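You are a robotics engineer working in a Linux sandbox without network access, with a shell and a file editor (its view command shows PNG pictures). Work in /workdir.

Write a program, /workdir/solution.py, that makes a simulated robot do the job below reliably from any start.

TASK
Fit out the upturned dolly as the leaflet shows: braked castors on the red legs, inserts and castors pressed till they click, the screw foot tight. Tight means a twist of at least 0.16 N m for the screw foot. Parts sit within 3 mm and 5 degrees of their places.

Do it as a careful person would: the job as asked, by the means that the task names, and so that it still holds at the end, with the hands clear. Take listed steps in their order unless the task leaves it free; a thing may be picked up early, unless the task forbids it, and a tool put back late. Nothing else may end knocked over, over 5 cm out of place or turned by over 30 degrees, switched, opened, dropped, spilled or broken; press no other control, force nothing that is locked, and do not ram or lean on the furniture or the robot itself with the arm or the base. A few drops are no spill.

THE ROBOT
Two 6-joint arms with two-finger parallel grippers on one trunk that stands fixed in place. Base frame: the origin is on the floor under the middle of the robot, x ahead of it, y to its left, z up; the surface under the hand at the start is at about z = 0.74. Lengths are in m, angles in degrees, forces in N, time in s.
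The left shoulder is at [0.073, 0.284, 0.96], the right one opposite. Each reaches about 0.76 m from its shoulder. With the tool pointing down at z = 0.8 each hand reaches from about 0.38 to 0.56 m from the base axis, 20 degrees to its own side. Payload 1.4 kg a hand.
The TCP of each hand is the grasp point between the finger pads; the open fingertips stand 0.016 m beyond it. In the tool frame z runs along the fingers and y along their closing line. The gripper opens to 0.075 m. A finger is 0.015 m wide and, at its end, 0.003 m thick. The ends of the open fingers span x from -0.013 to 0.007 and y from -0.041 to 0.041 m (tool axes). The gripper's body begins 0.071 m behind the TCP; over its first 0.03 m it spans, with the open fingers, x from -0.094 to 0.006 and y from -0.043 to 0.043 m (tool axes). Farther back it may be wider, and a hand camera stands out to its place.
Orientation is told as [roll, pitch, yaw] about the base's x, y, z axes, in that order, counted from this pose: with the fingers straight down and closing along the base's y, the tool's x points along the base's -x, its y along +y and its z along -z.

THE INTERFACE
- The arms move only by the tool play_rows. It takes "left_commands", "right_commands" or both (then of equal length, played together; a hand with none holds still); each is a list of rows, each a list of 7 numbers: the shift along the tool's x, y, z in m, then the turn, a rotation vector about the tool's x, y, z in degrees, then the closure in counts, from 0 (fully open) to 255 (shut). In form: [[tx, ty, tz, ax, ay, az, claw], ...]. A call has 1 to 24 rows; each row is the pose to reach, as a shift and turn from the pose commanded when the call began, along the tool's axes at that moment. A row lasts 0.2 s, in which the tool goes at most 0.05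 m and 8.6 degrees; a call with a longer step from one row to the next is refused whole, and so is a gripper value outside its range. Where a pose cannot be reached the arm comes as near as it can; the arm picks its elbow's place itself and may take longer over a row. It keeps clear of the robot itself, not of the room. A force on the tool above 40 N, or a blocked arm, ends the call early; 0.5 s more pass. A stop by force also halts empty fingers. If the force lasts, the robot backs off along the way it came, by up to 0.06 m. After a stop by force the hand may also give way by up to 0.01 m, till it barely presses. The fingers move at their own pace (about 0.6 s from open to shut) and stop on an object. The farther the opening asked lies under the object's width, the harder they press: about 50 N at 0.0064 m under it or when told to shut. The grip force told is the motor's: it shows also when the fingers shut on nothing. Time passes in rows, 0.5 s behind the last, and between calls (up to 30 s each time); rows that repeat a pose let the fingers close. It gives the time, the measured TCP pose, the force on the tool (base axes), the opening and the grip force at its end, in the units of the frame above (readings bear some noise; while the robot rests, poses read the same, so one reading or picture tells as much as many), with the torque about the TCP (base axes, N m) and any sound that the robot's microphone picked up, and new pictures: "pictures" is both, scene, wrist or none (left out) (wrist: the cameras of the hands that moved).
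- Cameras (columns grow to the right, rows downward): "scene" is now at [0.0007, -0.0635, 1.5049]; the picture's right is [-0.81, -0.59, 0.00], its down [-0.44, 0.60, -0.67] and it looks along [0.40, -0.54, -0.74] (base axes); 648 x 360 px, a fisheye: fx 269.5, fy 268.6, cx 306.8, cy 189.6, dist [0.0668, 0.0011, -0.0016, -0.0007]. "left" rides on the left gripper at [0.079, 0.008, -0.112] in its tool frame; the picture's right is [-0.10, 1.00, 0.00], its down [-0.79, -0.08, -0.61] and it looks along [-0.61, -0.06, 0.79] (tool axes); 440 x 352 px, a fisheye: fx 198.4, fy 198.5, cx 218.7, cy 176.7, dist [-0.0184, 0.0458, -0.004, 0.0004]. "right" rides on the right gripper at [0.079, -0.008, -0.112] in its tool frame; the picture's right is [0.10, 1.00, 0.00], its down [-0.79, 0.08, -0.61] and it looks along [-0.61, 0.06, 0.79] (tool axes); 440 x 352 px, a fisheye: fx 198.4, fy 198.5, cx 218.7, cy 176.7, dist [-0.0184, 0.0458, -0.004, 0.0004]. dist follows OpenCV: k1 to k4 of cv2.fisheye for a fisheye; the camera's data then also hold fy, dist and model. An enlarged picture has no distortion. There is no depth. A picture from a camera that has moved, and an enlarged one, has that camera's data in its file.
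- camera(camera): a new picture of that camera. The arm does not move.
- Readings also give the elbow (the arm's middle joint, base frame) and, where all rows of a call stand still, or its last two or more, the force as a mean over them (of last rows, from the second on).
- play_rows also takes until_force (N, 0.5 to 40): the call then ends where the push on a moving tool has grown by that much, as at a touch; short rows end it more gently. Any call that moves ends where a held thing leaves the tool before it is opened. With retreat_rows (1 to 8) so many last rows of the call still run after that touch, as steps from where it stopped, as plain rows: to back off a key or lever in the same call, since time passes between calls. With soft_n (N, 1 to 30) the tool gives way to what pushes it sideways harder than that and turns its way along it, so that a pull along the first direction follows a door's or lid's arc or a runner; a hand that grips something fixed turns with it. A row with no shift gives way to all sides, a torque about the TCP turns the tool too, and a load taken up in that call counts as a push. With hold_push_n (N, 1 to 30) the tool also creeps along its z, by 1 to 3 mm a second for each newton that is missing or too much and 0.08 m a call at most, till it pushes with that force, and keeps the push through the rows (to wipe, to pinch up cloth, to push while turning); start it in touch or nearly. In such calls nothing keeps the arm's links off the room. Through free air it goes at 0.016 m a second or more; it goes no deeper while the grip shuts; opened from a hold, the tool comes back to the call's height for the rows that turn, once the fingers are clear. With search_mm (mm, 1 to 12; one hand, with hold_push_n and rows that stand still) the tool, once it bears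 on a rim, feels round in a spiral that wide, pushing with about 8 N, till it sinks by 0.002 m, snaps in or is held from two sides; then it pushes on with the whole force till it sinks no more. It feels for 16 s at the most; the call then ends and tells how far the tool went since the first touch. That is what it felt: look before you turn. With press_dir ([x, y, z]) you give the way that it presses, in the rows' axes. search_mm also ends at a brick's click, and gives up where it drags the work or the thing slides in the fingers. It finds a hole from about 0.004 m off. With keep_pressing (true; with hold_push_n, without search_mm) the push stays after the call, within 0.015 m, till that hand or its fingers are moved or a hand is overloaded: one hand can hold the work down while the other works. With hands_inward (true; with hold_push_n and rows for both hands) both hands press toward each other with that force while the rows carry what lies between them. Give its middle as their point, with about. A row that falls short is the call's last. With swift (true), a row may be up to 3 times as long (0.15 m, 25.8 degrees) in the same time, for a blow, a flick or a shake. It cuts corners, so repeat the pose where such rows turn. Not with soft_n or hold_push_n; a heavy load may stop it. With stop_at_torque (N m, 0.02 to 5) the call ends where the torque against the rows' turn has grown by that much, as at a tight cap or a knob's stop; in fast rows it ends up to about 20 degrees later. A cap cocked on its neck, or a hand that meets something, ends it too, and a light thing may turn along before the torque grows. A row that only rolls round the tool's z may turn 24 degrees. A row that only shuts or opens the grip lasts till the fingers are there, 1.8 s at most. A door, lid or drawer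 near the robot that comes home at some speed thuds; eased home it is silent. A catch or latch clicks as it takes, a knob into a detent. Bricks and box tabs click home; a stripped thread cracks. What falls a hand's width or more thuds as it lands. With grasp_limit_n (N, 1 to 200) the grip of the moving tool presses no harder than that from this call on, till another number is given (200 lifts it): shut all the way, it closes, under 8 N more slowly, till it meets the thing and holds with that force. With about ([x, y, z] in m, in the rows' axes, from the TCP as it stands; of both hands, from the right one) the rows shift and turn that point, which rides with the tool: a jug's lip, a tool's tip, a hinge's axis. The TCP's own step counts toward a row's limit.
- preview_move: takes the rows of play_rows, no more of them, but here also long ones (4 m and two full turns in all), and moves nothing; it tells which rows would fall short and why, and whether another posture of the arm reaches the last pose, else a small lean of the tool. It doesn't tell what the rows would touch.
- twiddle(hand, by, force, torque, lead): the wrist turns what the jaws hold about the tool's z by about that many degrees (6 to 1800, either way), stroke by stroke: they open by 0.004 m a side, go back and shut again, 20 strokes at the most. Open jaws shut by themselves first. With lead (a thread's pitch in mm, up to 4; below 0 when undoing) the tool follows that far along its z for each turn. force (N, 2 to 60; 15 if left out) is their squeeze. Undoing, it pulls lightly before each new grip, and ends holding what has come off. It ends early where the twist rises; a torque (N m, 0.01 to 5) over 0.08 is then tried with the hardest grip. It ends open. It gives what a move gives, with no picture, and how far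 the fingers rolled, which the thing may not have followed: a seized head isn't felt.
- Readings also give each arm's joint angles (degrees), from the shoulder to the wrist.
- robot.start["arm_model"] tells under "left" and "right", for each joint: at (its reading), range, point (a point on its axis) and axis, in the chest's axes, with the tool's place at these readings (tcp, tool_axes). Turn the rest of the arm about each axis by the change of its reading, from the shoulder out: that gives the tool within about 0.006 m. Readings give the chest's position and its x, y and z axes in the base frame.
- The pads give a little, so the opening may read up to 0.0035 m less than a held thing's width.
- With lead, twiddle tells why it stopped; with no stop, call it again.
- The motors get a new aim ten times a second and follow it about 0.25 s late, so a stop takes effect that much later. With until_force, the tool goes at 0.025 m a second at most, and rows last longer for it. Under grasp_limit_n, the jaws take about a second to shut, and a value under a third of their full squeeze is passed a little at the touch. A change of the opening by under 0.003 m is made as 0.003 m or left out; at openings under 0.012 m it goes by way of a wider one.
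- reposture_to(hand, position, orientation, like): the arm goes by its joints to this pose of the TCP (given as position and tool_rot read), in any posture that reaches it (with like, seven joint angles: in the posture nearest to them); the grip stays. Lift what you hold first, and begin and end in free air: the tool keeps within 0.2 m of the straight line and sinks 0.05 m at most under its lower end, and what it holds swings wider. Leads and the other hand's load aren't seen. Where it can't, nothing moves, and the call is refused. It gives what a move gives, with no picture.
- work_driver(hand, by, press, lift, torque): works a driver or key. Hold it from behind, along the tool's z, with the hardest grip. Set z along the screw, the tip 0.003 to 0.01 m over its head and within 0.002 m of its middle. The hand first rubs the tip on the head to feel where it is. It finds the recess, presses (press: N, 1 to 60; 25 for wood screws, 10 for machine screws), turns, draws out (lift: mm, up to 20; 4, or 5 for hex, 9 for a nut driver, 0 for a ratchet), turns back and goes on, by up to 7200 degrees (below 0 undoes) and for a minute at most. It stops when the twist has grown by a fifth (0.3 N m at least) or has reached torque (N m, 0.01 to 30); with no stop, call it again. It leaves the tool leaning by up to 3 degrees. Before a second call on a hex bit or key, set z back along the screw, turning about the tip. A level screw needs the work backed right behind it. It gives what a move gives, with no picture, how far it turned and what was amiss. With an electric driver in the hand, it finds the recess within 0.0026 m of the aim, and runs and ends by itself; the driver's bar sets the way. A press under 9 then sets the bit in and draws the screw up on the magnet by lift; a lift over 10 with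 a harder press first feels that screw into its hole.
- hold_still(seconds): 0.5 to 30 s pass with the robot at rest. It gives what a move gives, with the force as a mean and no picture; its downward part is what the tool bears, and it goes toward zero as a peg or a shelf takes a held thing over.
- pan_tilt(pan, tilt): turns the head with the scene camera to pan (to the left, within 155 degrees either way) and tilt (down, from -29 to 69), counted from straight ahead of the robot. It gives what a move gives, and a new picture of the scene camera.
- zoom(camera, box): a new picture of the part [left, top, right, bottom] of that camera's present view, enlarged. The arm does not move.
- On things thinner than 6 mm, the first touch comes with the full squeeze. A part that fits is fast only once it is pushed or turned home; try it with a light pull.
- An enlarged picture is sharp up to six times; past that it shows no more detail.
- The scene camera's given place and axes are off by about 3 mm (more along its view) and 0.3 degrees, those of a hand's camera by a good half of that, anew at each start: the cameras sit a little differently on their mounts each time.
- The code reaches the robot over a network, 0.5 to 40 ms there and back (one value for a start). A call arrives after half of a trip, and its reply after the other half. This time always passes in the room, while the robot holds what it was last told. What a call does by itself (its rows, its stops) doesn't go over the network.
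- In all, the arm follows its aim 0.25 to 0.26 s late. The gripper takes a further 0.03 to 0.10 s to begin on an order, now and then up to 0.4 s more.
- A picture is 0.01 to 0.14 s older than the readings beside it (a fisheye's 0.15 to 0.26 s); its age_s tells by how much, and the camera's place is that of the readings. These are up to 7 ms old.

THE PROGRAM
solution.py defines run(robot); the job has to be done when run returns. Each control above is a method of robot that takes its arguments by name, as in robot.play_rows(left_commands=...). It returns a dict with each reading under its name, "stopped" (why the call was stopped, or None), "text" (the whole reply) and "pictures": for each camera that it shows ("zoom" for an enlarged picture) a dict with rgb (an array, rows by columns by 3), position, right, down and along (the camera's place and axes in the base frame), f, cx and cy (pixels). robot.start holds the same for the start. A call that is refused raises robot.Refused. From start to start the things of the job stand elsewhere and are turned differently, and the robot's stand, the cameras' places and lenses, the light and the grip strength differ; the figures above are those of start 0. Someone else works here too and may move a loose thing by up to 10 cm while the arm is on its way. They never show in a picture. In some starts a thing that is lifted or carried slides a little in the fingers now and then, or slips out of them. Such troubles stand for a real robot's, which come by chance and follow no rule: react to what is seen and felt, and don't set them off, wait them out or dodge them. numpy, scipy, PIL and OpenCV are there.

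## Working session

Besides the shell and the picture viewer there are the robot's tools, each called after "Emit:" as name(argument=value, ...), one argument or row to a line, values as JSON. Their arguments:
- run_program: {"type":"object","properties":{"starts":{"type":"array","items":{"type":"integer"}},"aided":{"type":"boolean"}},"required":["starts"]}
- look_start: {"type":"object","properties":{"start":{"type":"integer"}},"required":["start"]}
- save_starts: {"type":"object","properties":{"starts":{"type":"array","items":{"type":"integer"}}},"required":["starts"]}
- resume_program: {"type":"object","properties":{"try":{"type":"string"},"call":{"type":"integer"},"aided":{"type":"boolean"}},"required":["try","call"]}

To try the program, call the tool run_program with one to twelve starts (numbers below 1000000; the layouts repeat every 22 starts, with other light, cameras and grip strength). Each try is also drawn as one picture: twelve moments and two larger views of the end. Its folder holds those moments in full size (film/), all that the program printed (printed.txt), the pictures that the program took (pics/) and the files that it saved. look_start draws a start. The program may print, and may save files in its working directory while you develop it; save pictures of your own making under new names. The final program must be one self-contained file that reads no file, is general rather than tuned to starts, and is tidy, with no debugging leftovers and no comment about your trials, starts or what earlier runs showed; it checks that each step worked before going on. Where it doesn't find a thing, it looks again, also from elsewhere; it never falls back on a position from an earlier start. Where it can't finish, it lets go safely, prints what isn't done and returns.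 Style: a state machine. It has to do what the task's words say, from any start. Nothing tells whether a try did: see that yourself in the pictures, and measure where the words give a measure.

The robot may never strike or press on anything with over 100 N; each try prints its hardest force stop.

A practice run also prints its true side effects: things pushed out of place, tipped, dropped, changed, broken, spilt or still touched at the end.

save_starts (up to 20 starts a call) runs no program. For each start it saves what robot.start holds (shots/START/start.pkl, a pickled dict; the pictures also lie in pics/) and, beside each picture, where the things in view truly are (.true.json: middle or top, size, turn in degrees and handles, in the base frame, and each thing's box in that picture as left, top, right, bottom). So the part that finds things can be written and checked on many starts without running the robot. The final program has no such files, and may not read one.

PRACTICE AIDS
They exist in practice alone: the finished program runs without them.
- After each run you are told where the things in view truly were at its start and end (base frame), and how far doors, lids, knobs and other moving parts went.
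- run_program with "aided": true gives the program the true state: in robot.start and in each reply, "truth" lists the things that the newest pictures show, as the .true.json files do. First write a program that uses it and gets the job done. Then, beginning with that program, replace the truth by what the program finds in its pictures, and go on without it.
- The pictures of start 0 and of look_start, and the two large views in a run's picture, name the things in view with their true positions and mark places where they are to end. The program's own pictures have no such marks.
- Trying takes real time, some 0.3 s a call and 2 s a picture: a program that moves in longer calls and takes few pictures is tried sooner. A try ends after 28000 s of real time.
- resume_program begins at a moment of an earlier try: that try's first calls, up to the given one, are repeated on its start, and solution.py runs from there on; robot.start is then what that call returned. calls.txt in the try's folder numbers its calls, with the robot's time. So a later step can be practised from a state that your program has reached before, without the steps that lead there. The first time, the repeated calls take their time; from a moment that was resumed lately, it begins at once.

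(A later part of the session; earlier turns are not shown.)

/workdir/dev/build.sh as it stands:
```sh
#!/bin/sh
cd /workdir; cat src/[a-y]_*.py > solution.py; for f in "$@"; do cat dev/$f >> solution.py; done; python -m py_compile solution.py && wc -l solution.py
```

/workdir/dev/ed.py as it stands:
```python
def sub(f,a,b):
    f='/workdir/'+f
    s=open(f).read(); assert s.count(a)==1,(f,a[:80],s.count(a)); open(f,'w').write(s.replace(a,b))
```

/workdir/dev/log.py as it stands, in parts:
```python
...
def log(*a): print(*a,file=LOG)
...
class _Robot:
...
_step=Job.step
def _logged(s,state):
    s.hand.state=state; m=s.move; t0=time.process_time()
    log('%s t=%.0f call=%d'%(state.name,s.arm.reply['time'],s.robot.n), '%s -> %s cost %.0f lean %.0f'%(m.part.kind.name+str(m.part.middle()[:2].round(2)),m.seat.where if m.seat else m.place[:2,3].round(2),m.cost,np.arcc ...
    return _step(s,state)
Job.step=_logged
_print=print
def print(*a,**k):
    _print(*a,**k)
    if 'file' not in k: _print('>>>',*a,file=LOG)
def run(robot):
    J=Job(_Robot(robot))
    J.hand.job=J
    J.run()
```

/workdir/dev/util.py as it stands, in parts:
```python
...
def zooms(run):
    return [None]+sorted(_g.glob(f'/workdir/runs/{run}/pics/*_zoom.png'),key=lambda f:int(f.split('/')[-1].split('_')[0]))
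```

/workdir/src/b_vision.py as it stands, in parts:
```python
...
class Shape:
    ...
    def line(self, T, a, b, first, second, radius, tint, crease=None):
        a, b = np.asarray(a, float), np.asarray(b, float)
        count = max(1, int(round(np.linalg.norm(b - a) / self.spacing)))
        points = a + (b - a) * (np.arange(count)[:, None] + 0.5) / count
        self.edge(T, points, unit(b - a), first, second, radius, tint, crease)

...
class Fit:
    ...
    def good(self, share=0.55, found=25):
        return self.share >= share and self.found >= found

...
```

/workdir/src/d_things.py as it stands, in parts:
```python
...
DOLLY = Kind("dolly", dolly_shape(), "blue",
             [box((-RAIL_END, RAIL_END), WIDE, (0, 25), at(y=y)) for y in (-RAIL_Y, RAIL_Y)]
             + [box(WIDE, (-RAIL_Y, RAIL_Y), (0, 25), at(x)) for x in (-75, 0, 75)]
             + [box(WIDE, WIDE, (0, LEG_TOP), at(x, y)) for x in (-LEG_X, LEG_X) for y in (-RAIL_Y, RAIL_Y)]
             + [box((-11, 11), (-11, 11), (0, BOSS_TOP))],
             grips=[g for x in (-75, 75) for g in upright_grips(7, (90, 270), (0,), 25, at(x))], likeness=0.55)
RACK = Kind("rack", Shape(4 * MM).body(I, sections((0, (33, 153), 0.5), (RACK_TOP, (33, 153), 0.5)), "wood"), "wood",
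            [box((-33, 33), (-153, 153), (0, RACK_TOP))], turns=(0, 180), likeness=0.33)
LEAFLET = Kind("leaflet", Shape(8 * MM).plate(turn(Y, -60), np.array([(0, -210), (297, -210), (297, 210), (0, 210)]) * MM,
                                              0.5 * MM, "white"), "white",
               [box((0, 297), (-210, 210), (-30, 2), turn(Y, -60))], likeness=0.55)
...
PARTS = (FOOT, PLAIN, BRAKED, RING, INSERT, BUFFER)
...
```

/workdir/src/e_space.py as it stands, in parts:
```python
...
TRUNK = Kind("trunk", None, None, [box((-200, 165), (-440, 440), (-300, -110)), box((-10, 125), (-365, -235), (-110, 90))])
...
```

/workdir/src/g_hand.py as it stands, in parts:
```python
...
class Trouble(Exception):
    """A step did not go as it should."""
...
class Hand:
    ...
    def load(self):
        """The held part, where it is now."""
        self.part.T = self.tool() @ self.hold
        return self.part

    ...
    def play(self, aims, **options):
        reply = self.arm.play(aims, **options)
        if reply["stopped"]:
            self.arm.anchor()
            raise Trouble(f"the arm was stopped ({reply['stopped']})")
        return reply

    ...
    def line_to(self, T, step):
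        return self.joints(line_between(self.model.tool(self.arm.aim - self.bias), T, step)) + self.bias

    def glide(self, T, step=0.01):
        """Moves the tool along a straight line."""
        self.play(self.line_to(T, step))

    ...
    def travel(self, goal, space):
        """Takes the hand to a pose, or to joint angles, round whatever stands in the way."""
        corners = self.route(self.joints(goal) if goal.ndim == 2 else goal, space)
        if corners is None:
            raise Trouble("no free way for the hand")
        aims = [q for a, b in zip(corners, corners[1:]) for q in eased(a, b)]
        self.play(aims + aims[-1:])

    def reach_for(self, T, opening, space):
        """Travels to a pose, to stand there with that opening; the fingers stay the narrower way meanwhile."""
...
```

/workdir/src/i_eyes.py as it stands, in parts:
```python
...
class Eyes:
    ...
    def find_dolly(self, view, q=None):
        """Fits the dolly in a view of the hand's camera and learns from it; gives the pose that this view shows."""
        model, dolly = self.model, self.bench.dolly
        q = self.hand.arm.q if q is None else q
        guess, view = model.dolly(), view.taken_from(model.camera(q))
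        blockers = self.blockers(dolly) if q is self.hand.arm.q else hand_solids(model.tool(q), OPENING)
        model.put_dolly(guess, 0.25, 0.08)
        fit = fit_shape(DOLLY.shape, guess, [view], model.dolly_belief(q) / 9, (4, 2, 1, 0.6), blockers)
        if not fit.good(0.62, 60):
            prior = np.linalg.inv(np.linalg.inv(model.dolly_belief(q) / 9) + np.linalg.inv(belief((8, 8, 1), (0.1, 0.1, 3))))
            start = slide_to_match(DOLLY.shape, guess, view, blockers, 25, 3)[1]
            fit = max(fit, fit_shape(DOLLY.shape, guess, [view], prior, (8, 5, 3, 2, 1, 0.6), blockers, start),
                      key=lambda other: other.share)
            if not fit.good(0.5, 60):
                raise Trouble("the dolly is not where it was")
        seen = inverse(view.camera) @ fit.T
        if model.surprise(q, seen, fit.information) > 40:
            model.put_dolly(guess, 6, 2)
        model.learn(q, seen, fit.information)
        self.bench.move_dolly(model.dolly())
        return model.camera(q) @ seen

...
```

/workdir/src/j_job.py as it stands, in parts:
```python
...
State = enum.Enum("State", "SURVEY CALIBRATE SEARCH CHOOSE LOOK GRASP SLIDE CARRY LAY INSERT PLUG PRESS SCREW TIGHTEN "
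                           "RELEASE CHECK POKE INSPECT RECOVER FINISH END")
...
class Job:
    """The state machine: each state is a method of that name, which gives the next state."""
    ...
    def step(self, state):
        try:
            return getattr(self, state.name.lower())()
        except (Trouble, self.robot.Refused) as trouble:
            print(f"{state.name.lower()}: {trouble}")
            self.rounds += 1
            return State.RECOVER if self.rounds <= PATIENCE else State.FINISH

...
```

Emit:
run_program(
  starts=[1,2],
)

```text
start 1: the program ran to its end; ended at 154 s after 93 calls; force stops 0; side effects: none; picture: runs/032_start1/film.png
truly, at the start (base frame, m): end buffer middle [0.246, -0.753, 0.752], turned -110.0 degrees; bumper ring middle [0.236, -0.017, 0.748], turned -85.0 degrees; end buffer middle [0.301, -0.751, 0.752], turned 83.0 degrees; bumper ring middle [0.317, 0.023, 0.748], turned -83.0 degrees; end buffer middle [0.469, -0.767, 0.752], turned -92.0 degrees; bumper ring middle [0.424, 0.024, 0.748], turned -108.0 degrees; end buffer middle [0.475, -0.719, 0.752], turned 83.0 degrees; bumper ring middle [0.538, -0.011, 0.748], turned -83.0 degrees; leg insert middle [0.216, -0.692, 0.756], turned -112.0 degrees; plain castor middle [0.296, -0.13, 0.792], turned -87.0 degrees; leg insert middle [0.294, -0.626, 0.756], turned -125.0 degrees; plain castor middle [0.482, -0.122, 0.792], turned -87.0 degrees; leg insert middle [0.477, -0.652, 0.756], turned -99.0 degrees; braked castor middle [0.359, -0.131, 0.792], turned -87.0 degrees; leg insert middle [0.378, -0.71, 0.756], turned -59.0 degrees; braked castor middle [0.544, -0.122, 0.792], turned -87.0 degrees
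truly, at the end (base frame, m): end buffer middle [0.246, -0.753, 0.752], turned -110.0 degrees; bumper ring middle [0.236, -0.017, 0.748], turned -85.0 degrees; end buffer middle [0.46, -0.551, 0.752], turned 90.0 degrees; bumper ring middle [0.317, 0.023, 0.748], turned -83.0 degrees; end buffer middle [0.469, -0.767, 0.752], turned -92.0 degrees; bumper ring middle [0.424, 0.024, 0.748], turned -108.0 degrees; end buffer middle [0.475, -0.719, 0.752], turned 83.0 degrees; bumper ring middle [0.538, -0.011, 0.748], turned -83.0 degrees; leg insert middle [0.216, -0.692, 0.756], turned -112.0 degrees; plain castor middle [0.296, -0.13, 0.792], turned -87.0 degrees; leg insert middle [0.294, -0.626, 0.756], turned -125.0 degrees; plain castor middle [0.482, -0.122, 0.792], turned -87.0 degrees; leg insert middle [0.477, -0.652, 0.756], turned -99.0 degrees; braked castor middle [0.359, -0.131, 0.792], turned -87.0 degrees; leg insert middle [0.378, -0.71, 0.756], turned -59.0 degrees; braked castor middle [0.544, -0.122, 0.792], turned -87.0 degrees
check: the dolly is not where it was
check: the dolly is not where it was
check: the dolly is not where it was
check: the dolly is not where it was
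check: the dolly is not where it was
check: the dolly is not where it was
check: the dolly is not where it was
Not done: end buffer at the red corner 1, end buffer at the red corner 2, end buffer at the blue corner 1, end buffer at the blue corner 2, screw foot at the middle boss, bumper ring at the blue corner 1, bumper ring at the blue corner 2, bumper ring at the red corner 1, bumper ring at the red corner 2, leg insert at the blue corner 1, leg insert at the blue corner 2, leg insert at the red corner 1, leg insert at the red corner 2, plain castor at the blue corner 1, plain castor at the blue corner 2, braked castor at the red corner 1, braked castor at the red corner 2

start 2: the program ran to its end; ended at 251 s after 139 calls; force stops 0; side effects: none; picture: runs/032_start2/film.png
truly, at the start (base frame, m): end buffer middle [0.249, -0.729, 0.752], turned -96.0 degrees; bumper ring middle [0.235, 0.015, 0.748], turned -83.0 degrees; end buffer middle [0.313, -0.713, 0.752], turned 75.0 degrees; bumper ring middle [0.324, 0.003, 0.748], turned -114.0 degrees; end buffer middle [0.375, -0.769, 0.752], turned -115.0 degrees; bumper ring middle [0.424, -0.021, 0.748], turned -90.0 degrees; end buffer middle [0.545, -0.721, 0.752], turned 54.0 degrees; bumper ring middle [0.56, -0.035, 0.748], turned -94.0 degrees; leg insert middle [0.378, -0.704, 0.756], turned -80.0 degrees; plain castor middle [0.258, -0.165, 0.792], turned -83.0 degrees; leg insert middle [0.293, -0.655, 0.756], turned -108.0 degrees; plain castor middle [0.443, -0.142, 0.792], turned -83.0 degrees; leg insert middle [0.381, -0.608, 0.756], turned -67.0 degrees; braked castor middle [0.32, -0.161, 0.792], turned -83.0 degrees; leg insert middle [0.446, -0.669, 0.756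], turned -81.0 degrees; braked castor middle [0.505, -0.137, 0.792], turned -83.0 degrees
truly, at the end (base frame, m): end buffer middle [0.46, -0.551, 0.752], turned 90.0 degrees; bumper ring middle [0.235, 0.015, 0.748], turned -83.0 degrees; end buffer middle [0.28, -0.551, 0.752], turned 90.0 degrees; bumper ring middle [0.324, 0.003, 0.748], turned -114.0 degrees; end buffer middle [0.375, -0.769, 0.752], turned -115.0 degrees; bumper ring middle [0.424, -0.021, 0.748], turned -90.0 degrees; end buffer middle [0.545, -0.721, 0.752], turned 54.0 degrees; bumper ring middle [0.56, -0.035, 0.748], turned -94.0 degrees; leg insert middle [0.378, -0.704, 0.756], turned -80.0 degrees; plain castor middle [0.258, -0.165, 0.792], turned -83.0 degrees; leg insert middle [0.293, -0.655, 0.756], turned -108.0 degrees; plain castor middle [0.443, -0.142, 0.792], turned -83.0 degrees; leg insert middle [0.381, -0.608, 0.756], turned -67.0 degrees; braked castor middle [0.32, -0.161, 0.792], turned -83.0 degrees; leg insert middle [0.446, -0.669, 0.756], turned -81.0 degrees; braked castor middle [0.505, -0.137, 0.792], turned -83.0 degrees
check: the dolly is not where it was
check: the dolly is not where it was
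check: the dolly is not where it was
check: the dolly is not where it was
check: the dolly is not where it was
check: the dolly is not where it was
check: the dolly is not where it was
Not done: end buffer at the red corner 2, end buffer at the blue corner 1, end buffer at the blue corner 2, screw foot at the middle boss, bumper ring at the blue corner 1, bumper ring at the blue corner 2, bumper ring at the red corner 1, bumper ring at the red corner 2, leg insert at the blue corner 1, leg insert at the blue corner 2, leg insert at the red corner 1, leg insert at the red corner 2, plain castor at the blue corner 1, plain castor at the blue corner 2, braked castor at the red corner 1, braked castor at the red corner 2
```

```bash
cd /workdir; cat runs/032_start1/log.txt | head -90
```

```text
SURVEY t=0 call=0 
   parts #3 missing [1, 2, 2, 4, 4, 4]
   parts #3 missing [1, 2, 2, 4, 4, 4]
CALIBRATE t=4 call=7 
   dolly #8 724/0.89 x3 [-0.05  0.16 -0.03] local [ 0.03 -0.01 -0.04]
   dolly #8 465/0.92 x1 [-0.09  0.15  0.01] local [0.49 0.11 0.03]
   dolly #8 338/0.91 x1 [-0.6  -0.1  -0.22] local [-0.04 -0.41  0.26]
   dolly #8 409/0.90 x1 [-0.18  0.11  0.02] local [0.16 0.13 0.08]
   dolly #8 427/0.92 x1 [-0.03 -0.22  0.08] local [-0.16  0.21  0.1 ]
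SEARCH t=39 call=19 
   parts #9 missing [0, 1, 1, 0, 4, 4]
SEARCH t=44 call=21 
   parts #10 missing [0, 0, 0, 0, 4, 4]
SEARCH t=52 call=23 
   parts #11 missing [0, 0, 0, 0, 1, 0]
SEARCH t=63 call=26 
   parts #12 missing [0, 0, 0, 0, 0, 0]
SEARCH t=68 call=28 
CHOOSE t=68 call=28 
LOOK t=68 call=28 end buffer[ 0.3  -0.76] -> red corner 2 cost 35 lean 10
   reloc #13 end buffer [ 0.3  -0.76] 144/0.93 x4 [0.2 0.6 2.7 0.2]
GRASP t=76 call=31 
   trim #14 145/0.96 x1 True [-0.2  -0.16  0.41]
   settle [ 0.15 -0.52 -0.42]
CARRY t=89 call=39 
   load #15 118/0.87 x1  [ 0.89 -0.01 -1.28] [-0.95 -0.72 -0.66] w 22.4
   dolly #15 64/0.88 x1 [0.34 0.2  0.1 ] local [0.24 0.18 0.29]
PLUG t=92 call=41 
   dolly #16 69/0.81 x1 [ 0.16 -0.06 -0.01] local [-0.18 -0.56  0.02]
      F 3.5 gap 21.1 side -2.2 up -0.8 [ 1.4 -1.2  1.4]
   settle [ 0.17  0.27 -0.59]
      F 0.0 gap 14.4 side -0.9 up 1.7 [-3.4  2.   0.2]
      F 0.0 gap 11.9 side 0.7 up 1.1 [ 7.6 -6.3 -1.9]
      F 0.0 gap 10.3 side 0.5 up 1.0 [-1.1  1.1 -1. ]
      F 0.0 gap 8.5 side -0.4 up 0.9 [-1.5  1.3 -0.2]
      F 0.0 gap 5.9 side -0.4 up 1.1 [ 0.1  1.2 -2.1]
      F 0.0 gap 3.8 side -0.5 up 0.6 [ 1.  -1.  -1.4]
      F 0.0 gap 2.3 side -0.0 up 0.7 [-0.4 -0.6 -0.9]
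PRESS t=106 call=53 
      F 4.5 gap -2.7 side -0.7 up 1.1 [ 7.4 -8.5 -1.8]
RELEASE t=107 call=54 twist -0.10
CHECK t=112 call=57 
   dolly #17 58/1.00 x2 the dolly is not where it was 
   seated #17 end buffer none the dolly is not where it was 
>>> check: the dolly is not where it was
RECOVER t=114 call=59 
CHOOSE t=118 call=62 
CHECK t=118 call=62 
   dolly #18 58/1.00 x2 the dolly is not where it was 
   seated #18 end buffer none the dolly is not where it was 
>>> check: the dolly is not where it was
RECOVER t=120 call=64 
CHOOSE t=124 call=67 
CHECK t=124 call=67 
   dolly #19 58/1.00 x2 the dolly is not where it was 
   seated #19 end buffer none the dolly is not where it was 
>>> check: the dolly is not where it was
RECOVER t=126 call=69 
CHOOSE t=129 call=72 
CHECK t=129 call=72 
   dolly #20 58/1.00 x2 the dolly is not where it was 
   seated #20 end buffer none the dolly is not where it was 
>>> check: the dolly is not where it was
RECOVER t=131 call=74 
CHOOSE t=135 call=77 
CHECK t=135 call=77 
   dolly #21 58/1.00 x2 the dolly is not where it was 
   seated #21 end buffer none the dolly is not where it was 
>>> check: the dolly is not where it was
RECOVER t=136 call=79 
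CHOOSE t=140 call=82 
CHECK t=140 call=82 
   dolly #22 58/1.00 x2 the dolly is not where it was 
   seated #22 end buffer none the dolly is not where it was 
>>> check: the dolly is not where it was
RECOVER t=142 call=84 
CHOOSE t=146 call=87 
CHECK t=146 call=87 
   dolly #23 58/1.00 x2 the dolly is not where it was 
   seated #23 end buffer none the dolly is not where it was 
>>> check: the dolly is not where it was
RECOVER t=147 call=89 
CHOOSE t=151 call=92 
FINISH t=151 call=92 
>>> Not done: end buffer at the red corner 1, end buffer at the red corner 2, end buffer at the blue corner 1, end buffer at the blue corner 2, screw foot at the middle boss, bumper ring at the blue corner 1, bumper ring at the blue corner 2, bumper ring at the red corner 1, bumper ring at the red corner 2, leg insert at the blue corner 1, leg insert at the blue corner 2, leg insert at the red corner 1, leg insert at the red corner 2, plain castor at the blue corner 1, plain castor at the blue corner 2, braked castor at the red corner 1, braked castor at the red corner 2
```

```bash
cd /workdir; sed -n '/^CHOOSE/,$p' runs/032_start2/log.txt | head -130
```

```text
CHOOSE t=86 call=29 
LOOK t=86 call=29 end buffer[ 0.31 -0.72] -> red corner 1 cost 11 lean 0
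   reloc #14 end buffer [ 0.31 -0.72] 150/0.94 x4 [ 0.5 -1.1  1.6  0.5]
GRASP t=94 call=32 
   trim #15 142/0.92 x1 True [ 2.63 -0.11  1.45]
   settle [ 0.74  0.46 -0.72]
CARRY t=109 call=40 
   load #16 65/0.80 x1  [-2.07  0.24 -0.05] [-0.57 -0.13 -0.2 ] w 22.9
   dolly #16 79/0.89 x1 [0.21 0.09 0.02] local [0.01 0.04 0.69]
PLUG t=113 call=42 
   dolly #17 79/0.85 x1 [-0.03  0.06  0.  ] local [ 0.06 -0.11  0.23]
      F 3.5 gap 21.6 side -0.7 up -2.6 [ 0.9 -1.3  3. ]
   settle [0.91 0.1  0.58]
      F 0.0 gap 13.3 side -1.2 up 0.4 [ 2.1 -1.4 -1.7]
      F 0.0 gap 11.8 side -0.6 up 0.4 [ 1.4 -3.3  0.3]
      F 0.0 gap 9.5 side -0.0 up 0.3 [ 1.  -1.3  0. ]
      F 0.0 gap 7.2 side -0.0 up 0.2 [ 0.7 -1.2 -1.4]
      F 0.0 gap 5.4 side 0.1 up 0.1 [ 1.9 -1.  -0.3]
      F 0.0 gap 3.3 side -0.0 up 0.5 [ 3.  -5.3 -2.9]
      F 0.0 gap 2.4 side -0.8 up 0.1 [-0.9  0.5 -0.1]
PRESS t=130 call=56 
      F 4.5 gap -0.8 side -0.3 up 0.6 [ 1.4 -6.1 -1. ]
RELEASE t=132 call=57 twist 0.01
CHECK t=136 call=60 
   dolly #18 60/1.00 x1 [-0.03 -0.04 -0.01] local [-0.49 -0.    0.75]
   seated #18 end buffer 69/1.00 x1 [ 0.39  0.03  0.68 -0.15 -0.19  1.3 ] 
CHOOSE t=139 call=62 
LOOK t=139 call=62 end buffer[ 0.24 -0.73] -> [ 0.22 -0.66] cost 40 lean 0
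   reloc #19 end buffer [ 0.24 -0.73] 126/0.99 x4 [-0.6  0.8 -0.6  0.6]
GRASP t=145 call=65 
   trim #20 125/1.00 x1 True [ 0.2   0.14 -0.1 ]
   settle [-0.44 -0.26 -0.05]
CARRY t=159 call=73 
   load #21 73/0.95 x1  [-1.6   0.08 -0.  ] [ 0.   -0.1  -0.17] w 27.8
LAY t=166 call=76 
CHOOSE t=174 call=81 
LOOK t=174 call=81 end buffer[ 0.22 -0.66] -> red corner 2 cost 0 lean 0
   reloc #22 end buffer [ 0.22 -0.66] 144/0.97 x4 [ 2.3  1.  -0.8  0.6]
GRASP t=180 call=84 
   trim #23 150/0.97 x1 True [1.24 0.45 0.42]
   settle [-0.07 -0.1  -0.56]
CARRY t=191 call=90 
   load #24 109/0.90 x1  [-1.49  0.26  0.26] [-0.01 -0.09 -0.36] w 22.6
   dolly #24 80/0.89 x1 [-0.01  0.05  0.07] local [ 0.11  0.06 -0.37]
PLUG t=194 call=92 
   dolly #25 90/0.86 x1 [-0.05  0.02  0.02] local [-0.01  0.   -0.04]
      F 3.5 gap 22.3 side -1.4 up -2.0 [ 1.2 -0.3  2.2]
   settle [-0.28  0.08  0.26]
      F 0.0 gap 17.3 side 0.3 up 0.8 [ 2.3 -2.2  0.8]
      F 0.9 gap 11.4 side 0.3 up 0.9 [ 4.6 -3.8  0.6]
      F 0.9 gap 8.6 side 0.4 up 0.9 [ 4.4 -4.8 -0.4]
      F 0.9 gap 4.5 side -0.3 up 1.2 [ 9.3 -8.2 -1.2]
      F 0.9 gap 0.3 side -0.5 up 0.3 [-7.3  4.1  2.1]
PRESS t=207 call=102 
      F 4.5 gap -1.1 side -0.8 up 0.8 [ 2.1 -5.4  0.1]
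RELEASE t=208 call=103 twist 0.03
CHECK t=213 call=106 
   dolly #26 59/1.00 x2 the dolly is not where it was 
   seated #26 end buffer none the dolly is not where it was 
>>> check: the dolly is not where it was
RECOVER t=215 call=108 
CHOOSE t=219 call=111 
CHECK t=219 call=111 
   dolly #27 58/1.00 x2 the dolly is not where it was 
   seated #27 end buffer none the dolly is not where it was 
>>> check: the dolly is not where it was
RECOVER t=221 call=113 
CHOOSE t=225 call=116 
CHECK t=225 call=116 
   dolly #28 58/1.00 x2 the dolly is not where it was 
   seated #28 end buffer none the dolly is not where it was 
>>> check: the dolly is not where it was
RECOVER t=226 call=118 
CHOOSE t=230 call=121 
CHECK t=230 call=121 
   dolly #29 59/1.00 x2 the dolly is not where it was 
   seated #29 end buffer none the dolly is not where it was 
>>> check: the dolly is not where it was
RECOVER t=232 call=123 
CHOOSE t=236 call=126 
CHECK t=236 call=126 
   dolly #30 58/1.00 x2 the dolly is not where it was 
   seated #30 end buffer none the dolly is not where it was 
>>> check: the dolly is not where it was
RECOVER t=238 call=128 
CHOOSE t=241 call=131 
CHECK t=241 call=131 
   dolly #31 58/1.00 x2 the dolly is not where it was 
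   seated #31 end buffer none the dolly is not where it was 
>>> check: the dolly is not where it was
RECOVER t=243 call=133 
CHOOSE t=247 call=136 
CHECK t=247 call=136 
   dolly #32 58/1.00 x2 the dolly is not where it was 
   seated #32 end buffer none the dolly is not where it was 
>>> check: the dolly is not where it was
FINISH t=248 call=138 
>>> Not done: end buffer at the red corner 2, end buffer at the blue corner 1, end buffer at the blue corner 2, screw foot at the middle boss, bumper ring at the blue corner 1, bumper ring at the blue corner 2, bumper ring at the red corner 1, bumper ring at the red corner 2, leg insert at the blue corner 1, leg insert at the blue corner 2, leg insert at the red corner 1, leg insert at the red corner 2, plain castor at the blue corner 1, plain castor at the blue corner 2, braked castor at the red corner 1, braked castor at the red corner 2
```

```bash
cd /workdir; sed -n 30,44p runs/032_start2/calls.txt | cut -c1-250; cd dev; python - <<'E'
from util import *
Zs=zooms('032_start2')
for n in (14,15,16,17): print(Zs[n],open(Zs[n].replace('.png','.json')).read()[:600])
E
```

```text
30 90.8 s play_rows
31 94.4 s play_rows
32 94.4 s zoom
33 96.7 s play_rows
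34 96.7 s zoom
35 98.9 s play_rows
36 100.7 s play_rows
37 102.4 s play_rows
38 104.1 s play_rows
39 107.0 s play_rows
40 108.7 s play_rows
41 113.1 s play_rows
42 113.1 s zoom
43 115.0 s play_rows
44 115.0 s zoom
/workdir/runs/032_start2/pics/041_zoom.png {"position": [0.3188, -0.6427, 0.9221], "right": [0.9911, -0.1336, -0.0012], "down": [-0.1044, -0.7806, 0.6163], "along": [-0.0833, -0.6107, -0.7876], "f": 626.2, "cx": 222.6, "cy": 411.2, "age_s": 0.196}
/workdir/runs/032_start2/pics/044_zoom.png {"position": [0.3204, -0.6434, 0.8865], "right": [0.9905, -0.1382, -0.0003], "down": [-0.1086, -0.7798, 0.6165], "along": [-0.0854, -0.6105, -0.7874], "f": 830.5, "cx": 225.6, "cy": 363.3, "age_s": 0.187}
/workdir/runs/032_start2/pics/054_zoom.png {"position": [0.2681, -0.5016, 0.9134], "right": [0.993, 0.1185, -0.0037], "down": [0.0961, -0.7869, 0.6095], "along": [0.0693, -0.6056, -0.7927], "f": 328.3, "cx": 219.1, "cy": 276.1, "age_s": 0.213}
/workdir/runs/032_start2/pics/057_zoom.png {"position": [0.2699, -0.5002, 0.8754], "right": [0.9922, 0.1239, -0.0106], "down": [0.1046, -0.7847, 0.6111], "along": [0.0674, -0.6074, -0.7915], "f": 253.1, "cx": 207.5, "cy": 365.9, "age_s": 0.212}
```

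```bash
cd /workdir/dev; python - <<'E'
from ed import sub
sub('src/g_hand.py','''        """Moves the tool along a straight line."""
        self.play(self.line_to(T, step))''','''        """Moves the tool along a straight line, and lets it come to rest."""
        aims = list(self.line_to(T, step))
        self.play(aims + 2 * aims[-1:])''')
sub('src/g_hand.py','self.play(aims + aims[-1:])\n\n    def reach_for','self.play(aims + 2 * aims[-1:])\n\n    def reach_for')
sub('src/i_eyes.py','''        if not fit.good(0.62, 60):
            prior''','''        if not fit.good(0.62, 20):
            prior''')
sub('src/i_eyes.py','''            if not fit.good(0.5, 60):
                raise Trouble("the dolly is not''','''            if not fit.good(0.5, 40):
                raise Trouble("the dolly is not''')
sub('dev/log.py','''    return _step(s,state)
''','''    if state is State.CHOOSE: _save(s)
    return _step(s,state)
_KINDS={k.name:k for k in PARTS+(DOLLY,RACK,LEAFLET,TRUNK)}
class _P(pickle.Pickler):
    def persistent_id(s,o): return o.name if isinstance(o,Kind) else 'robot' if isinstance(o,_Robot) else ('S',o.name) if isinstance(o,State) else None
class _U(pickle.Unpickler):
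    def persistent_load(s,k): return s.robot if k=='robot' else State[k[1]] if isinstance(k,tuple) else _KINDS[k]
    def find_class(s,m,n): return globals()[n] if n in globals() and isinstance(globals()[n],type) and not m.startswith('numpy') else super().find_class(m,n)
def _flat(o):
    return o
def _save(s):
    import sys,types
    m=sys.modules.get(Job.__module__)
    if m is None or getattr(m,'Job',None) is not Job:
        m=types.ModuleType(Job.__module__); m.__dict__.update(globals()); sys.modules[Job.__module__]=m
    try:
        reply=s.arm.reply; s.arm.reply={k:v for k,v in reply.items() if k!='pictures'}
        lens={k:v for k,v in s.robot.start['pictures']['right'].items()}
        with open('job_%d.pkl'%s.robot.n,'wb') as f: _P(f).dump((s,lens))
    except Exception as e: log('save failed',repr(e))
def _load(path,robot):
    with open(path,'rb') as f:
        u=_U(f); u.robot=robot; J,lens=u.load()
    robot.start=dict(robot.start,pictures={'right':lens}); return J
''')
sub('dev/log.py','''    J=Job(_Robot(robot))
    J.hand.job=J
    J.run()''','''    if robot.start['time']>1:
        J=_load(RESUME,_Robot(robot)); state=State.CHOOSE
        while state is not State.END: state=J.step(state)
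        return
    J=Job(_Robot(robot))
    J.hand.job=J
    J.run()
RESUME=None''')
E
./build.sh log.py
```

```text
2230 solution.py
```

Emit:
run_program(
  starts=[1,2,3,4],
)

```text
start 1: the program ran to its end; ended at 1166 s after 599 calls; force stops 0; side effects: none; picture: runs/033_start1/film.png
truly, at the start (base frame, m): end buffer middle [0.246, -0.753, 0.752], turned -110.0 degrees; bumper ring middle [0.236, -0.017, 0.748], turned -85.0 degrees; end buffer middle [0.301, -0.751, 0.752], turned 83.0 degrees; bumper ring middle [0.317, 0.023, 0.748], turned -83.0 degrees; end buffer middle [0.469, -0.767, 0.752], turned -92.0 degrees; bumper ring middle [0.424, 0.024, 0.748], turned -108.0 degrees; end buffer middle [0.475, -0.719, 0.752], turned 83.0 degrees; bumper ring middle [0.538, -0.011, 0.748], turned -83.0 degrees; leg insert middle [0.216, -0.692, 0.756], turned -112.0 degrees; plain castor middle [0.296, -0.13, 0.792], turned -87.0 degrees; leg insert middle [0.294, -0.626, 0.756], turned -125.0 degrees; plain castor middle [0.482, -0.122, 0.792], turned -87.0 degrees; leg insert middle [0.477, -0.652, 0.756], turned -99.0 degrees; braked castor middle [0.359, -0.131, 0.792], turned -87.0 degrees; leg insert middle [0.378, -0.71, 0.756], turned -59.0 degrees; braked castor middle [0.544, -0.122, 0.792], turned -87.0 degrees
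truly, at the end (base frame, m): end buffer middle [0.28, -0.574, 0.752], turned 90.0 degrees; bumper ring middle [0.28, -0.535, 0.773], turned -179.0 degrees; end buffer middle [0.46, -0.574, 0.752], turned 90.0 degrees; bumper ring middle [0.28, -0.292, 0.773], turned -180.0 degrees; end buffer middle [0.279, -0.252, 0.752], turned -89.0 degrees; bumper ring middle [0.46, -0.291, 0.773], turned 89.0 degrees; end buffer middle [0.459, -0.251, 0.752], turned -89.0 degrees; bumper ring middle [0.459, -0.534, 0.773], turned -180.0 degrees; leg insert middle [0.279, -0.291, 0.799], turned 180.0 degrees; plain castor middle [0.296, -0.13, 0.792], turned -87.0 degrees; leg insert middle [0.459, -0.291, 0.8], turned 90.0 degrees; plain castor middle [0.482, -0.122, 0.792], turned -87.0 degrees; leg insert middle [0.339, -0.584, 0.756], turned -90.0 degrees; braked castor middle [0.359, -0.131, 0.792], turned -87.0 degrees; leg insert middle [0.28, -0.535, 0.799], turned 0.0 degrees; braked castor middle [0.544, -0.122, 0.792], turned -87.0 degrees
grasp: a pose is out of reach
grasp: a pose is out of reach
carry: the leg insert does not show between the fingers
carry: the leg insert does not show between the fingers
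carry: the leg insert does not show between the fingers
carry: the leg insert does not show between the fingers
carry: the leg insert does not show between the fingers
carry: the leg insert does not show between the fingers
carry: the leg insert does not show between the fingers
carry: the leg insert does not show between the fingers
carry: the leg insert does not show between the fingers
carry: the leg insert does not show between the fingers
carry: the leg insert does not show between the fingers
carry: the leg insert does not show between the fingers
carry: the leg insert does not show between the fingers
carry: the leg insert does not show between the fingers
Not done: leg insert at the red corner 2, plain castor at the blue corner 1, plain castor at the blue corner 2, braked castor at the red corner 1, braked castor at the red corner 2

start 2: the program ran to its end; ended at 1374 s after 687 calls; force stops 0; side effects: none; picture: runs/033_start2/film.png
truly, at the start (base frame, m): end buffer middle [0.249, -0.729, 0.752], turned -96.0 degrees; bumper ring middle [0.235, 0.015, 0.748], turned -83.0 degrees; end buffer middle [0.313, -0.713, 0.752], turned 75.0 degrees; bumper ring middle [0.324, 0.003, 0.748], turned -114.0 degrees; end buffer middle [0.375, -0.769, 0.752], turned -115.0 degrees; bumper ring middle [0.424, -0.021, 0.748], turned -90.0 degrees; end buffer middle [0.545, -0.721, 0.752], turned 54.0 degrees; bumper ring middle [0.56, -0.035, 0.748], turned -94.0 degrees; leg insert middle [0.378, -0.704, 0.756], turned -80.0 degrees; plain castor middle [0.258, -0.165, 0.792], turned -83.0 degrees; leg insert middle [0.293, -0.655, 0.756], turned -108.0 degrees; plain castor middle [0.443, -0.142, 0.792], turned -83.0 degrees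; leg insert middle [0.381, -0.608, 0.756], turned -67.0 degrees; braked castor middle [0.32, -0.161, 0.792], turned -83.0 degrees; leg insert middle [0.446, -0.669, 0.756], turned -81.0 degrees; braked castor middle [0.505, -0.137, 0.792], turned -83.0 degrees
truly, at the end (base frame, m): end buffer middle [0.459, -0.584, 0.752], turned 90.0 degrees; bumper ring middle [0.279, -0.544, 0.773], turned 179.0 degrees; end buffer middle [0.279, -0.583, 0.752], turned 90.0 degrees; bumper ring middle [0.461, -0.302, 0.773], turned -1.0 degrees; end buffer middle [0.461, -0.261, 0.752], turned -90.0 degrees; bumper ring middle [0.28, -0.3, 0.773], turned 180.0 degrees; end buffer middle [0.281, -0.26, 0.752], turned -90.0 degrees; bumper ring middle [0.458, -0.545, 0.773], turned 180.0 degrees; leg insert middle [0.459, -0.545, 0.799], turned 0.0 degrees; plain castor middle [0.281, -0.31, 0.838], turned -91.0 degrees; leg insert middle [0.279, -0.544, 0.799], turned -90.0 degrees; plain castor middle [0.461, -0.312, 0.838], turned -91.0 degrees; leg insert middle [0.461, -0.301, 0.799], turned 179.0 degrees; braked castor middle [0.279, -0.557, 0.838], turned -90.0 degrees; leg insert middle [0.281, -0.3, 0.799], turned 180.0 degrees; braked castor middle [0.459, -0.559, 0.838], turned -90.0 degrees
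check: the dolly is not where it was
check: the dolly is not where it was
check: the dolly is not where it was
The dolly is fitted out.

start 3: the program ran to its end; ended at 323 s after 163 calls; force stops 0; side effects: leg insert is still touched; picture: runs/033_start3/film.png
truly, at the start (base frame, m): end buffer middle [0.228, -0.708, 0.752], turned -70.0 degrees; bumper ring middle [0.249, 0.014, 0.748], turned -92.0 degrees; end buffer middle [0.343, -0.787, 0.752], turned 73.0 degrees; bumper ring middle [0.333, 0.02, 0.748], turned -81.0 degrees; end buffer middle [0.345, -0.717, 0.752], turned -112.0 degrees; bumper ring middle [0.429, 0.012, 0.748], turned -92.0 degrees; end buffer middle [0.445, -0.73, 0.752], turned 116.0 degrees; bumper ring middle [0.582, -0.11, 0.748], turned -111.0 degrees; leg insert middle [0.291, -0.611, 0.756], turned -120.0 degrees; plain castor middle [0.242, -0.144, 0.792], turned -85.0 degrees; leg insert middle [0.221, -0.634, 0.756], turned -70.0 degrees; plain castor middle [0.427, -0.128, 0.792], turned -85.0 degrees; leg insert middle [0.354, -0.653, 0.756], turned -111.0 degrees; braked castor middle [0.304, -0.142, 0.792], turned -85.0 degrees; leg insert middle [0.483, -0.656, 0.756], turned -80.0 degrees; braked castor middle [0.489, -0.126, 0.792], turned -85.0 degrees
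truly, at the end (base frame, m): end buffer middle [0.458, -0.552, 0.752], turned 91.0 degrees; bumper ring middle [0.249, 0.014, 0.748], turned -92.0 degrees; end buffer middle [0.343, -0.787, 0.752], turned 73.0 degrees; bumper ring middle [0.333, 0.02, 0.748], turned -81.0 degrees; end buffer middle [0.345, -0.717, 0.752], turned -112.0 degrees; bumper ring middle [0.429, 0.012, 0.748], turned -92.0 degrees; end buffer middle [0.278, -0.551, 0.752], turned 94.0 degrees; bumper ring middle [0.582, -0.11, 0.748], turned -111.0 degrees; leg insert middle [0.204, -0.65, 0.972], turned -155.0 degrees; plain castor middle [0.242, -0.144, 0.792], turned -85.0 degrees; leg insert middle [0.221, -0.634, 0.756], turned -70.0 degrees; plain castor middle [0.427, -0.128, 0.792], turned -85.0 degrees; leg insert middle [0.354, -0.653, 0.756], turned -111.0 degrees; braked castor middle [0.304, -0.142, 0.792], turned -85.0 degrees; leg insert middle [0.483, -0.656, 0.756], turned -80.0 degrees; braked castor middle [0.489, -0.126, 0.792], turned -85.0 degrees
carry: no way to put the leg insert anywhere
carry: no way to put the leg insert anywhere
carry: no way to put the leg insert anywhere
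carry: no way to put the leg insert anywhere
carry: no way to put the leg insert anywhere
carry: no way to put the leg insert anywhere
carry: no way to put the leg insert anywhere
carry: no way to put the leg insert anywhere
carry: no way to put the leg insert anywhere
carry: no way to put the leg insert anywhere
carry: no way to put the leg insert anywhere
carry: no way to put the leg insert anywhere
carry: no way to put the leg insert anywhere
carry: no way to put the leg insert anywhere
Not done: end buffer at the blue corner 1, end buffer at the blue corner 2, screw foot at the middle boss, bumper ring at the blue corner 1, bumper ring at the blue corner 2, bumper ring at the red corner 1, bumper ring at the red corner 2, leg insert at the blue corner 1, leg insert at the blue corner 2, leg insert at the red corner 1, leg insert at the red corner 2, plain castor at the blue corner 1, plain castor at the blue corner 2, braked castor at the red corner 1, braked castor at the red corner 2

start 4: the program ran to its end; ended at 1290 s after 659 calls; force stops 0; side effects: none; picture: runs/033_start4/film.png
truly, at the start (base frame, m): end buffer middle [0.25, -0.715, 0.752], turned -95.0 degrees; bumper ring middle [0.229, 0.023, 0.748], turned -85.0 degrees; end buffer middle [0.408, -0.789, 0.752], turned 74.0 degrees; bumper ring middle [0.32, 0.013, 0.748], turned -113.0 degrees; end buffer middle [0.345, -0.767, 0.752], turned -113.0 degrees; bumper ring middle [0.411, -0.032, 0.748], turned -95.0 degrees; end buffer middle [0.475, -0.659, 0.752], turned 88.0 degrees; bumper ring middle [0.552, -0.055, 0.748], turned -118.0 degrees; leg insert middle [0.223, -0.653, 0.756], turned -119.0 degrees; plain castor middle [0.229, -0.182, 0.792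], turned -87.0 degrees; leg insert middle [0.232, -0.535, 0.756], turned -117.0 degrees; plain castor middle [0.415, -0.172, 0.792], turned -87.0 degrees; leg insert middle [0.333, -0.59, 0.756], turned -76.0 degrees; braked castor middle [0.291, -0.182, 0.792], turned -87.0 degrees; leg insert middle [0.5, -0.59, 0.756], turned -116.0 degrees; braked castor middle [0.477, -0.172, 0.792], turned -87.0 degrees
truly, at the end (base frame, m): end buffer middle [0.458, -0.592, 0.752], turned 90.0 degrees; bumper ring middle [0.278, -0.552, 0.773], turned -179.0 degrees; end buffer middle [0.459, -0.268, 0.752], turned -90.0 degrees; bumper ring middle [0.458, -0.309, 0.773], turned 90.0 degrees; end buffer middle [0.278, -0.269, 0.752], turned -89.0 degrees; bumper ring middle [0.278, -0.309, 0.773], turned 180.0 degrees; end buffer middle [0.278, -0.591, 0.752], turned 90.0 degrees; bumper ring middle [0.458, -0.552, 0.773], turned 179.0 degrees; leg insert middle [0.278, -0.308, 0.799], turned 90.0 degrees; plain castor middle [0.278, -0.319, 0.838], turned -90.0 degrees; leg insert middle [0.458, -0.553, 0.799], turned 179.0 degrees; plain castor middle [0.458, -0.319, 0.838], turned -90.0 degrees; leg insert middle [0.458, -0.309, 0.799], turned 180.0 degrees; braked castor middle [0.278, -0.566, 0.838], turned -89.0 degrees; leg insert middle [0.278, -0.552, 0.799], turned 89.0 degrees; braked castor middle [0.458, -0.566, 0.838], turned -90.0 degrees
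grasp: the bumper ring is no longer before the fingers
grasp: the fingers do not get round the leg insert
check: the dolly is not where it was
check: the dolly is not where it was
check: the dolly is not where it was
The dolly is fitted out.
```

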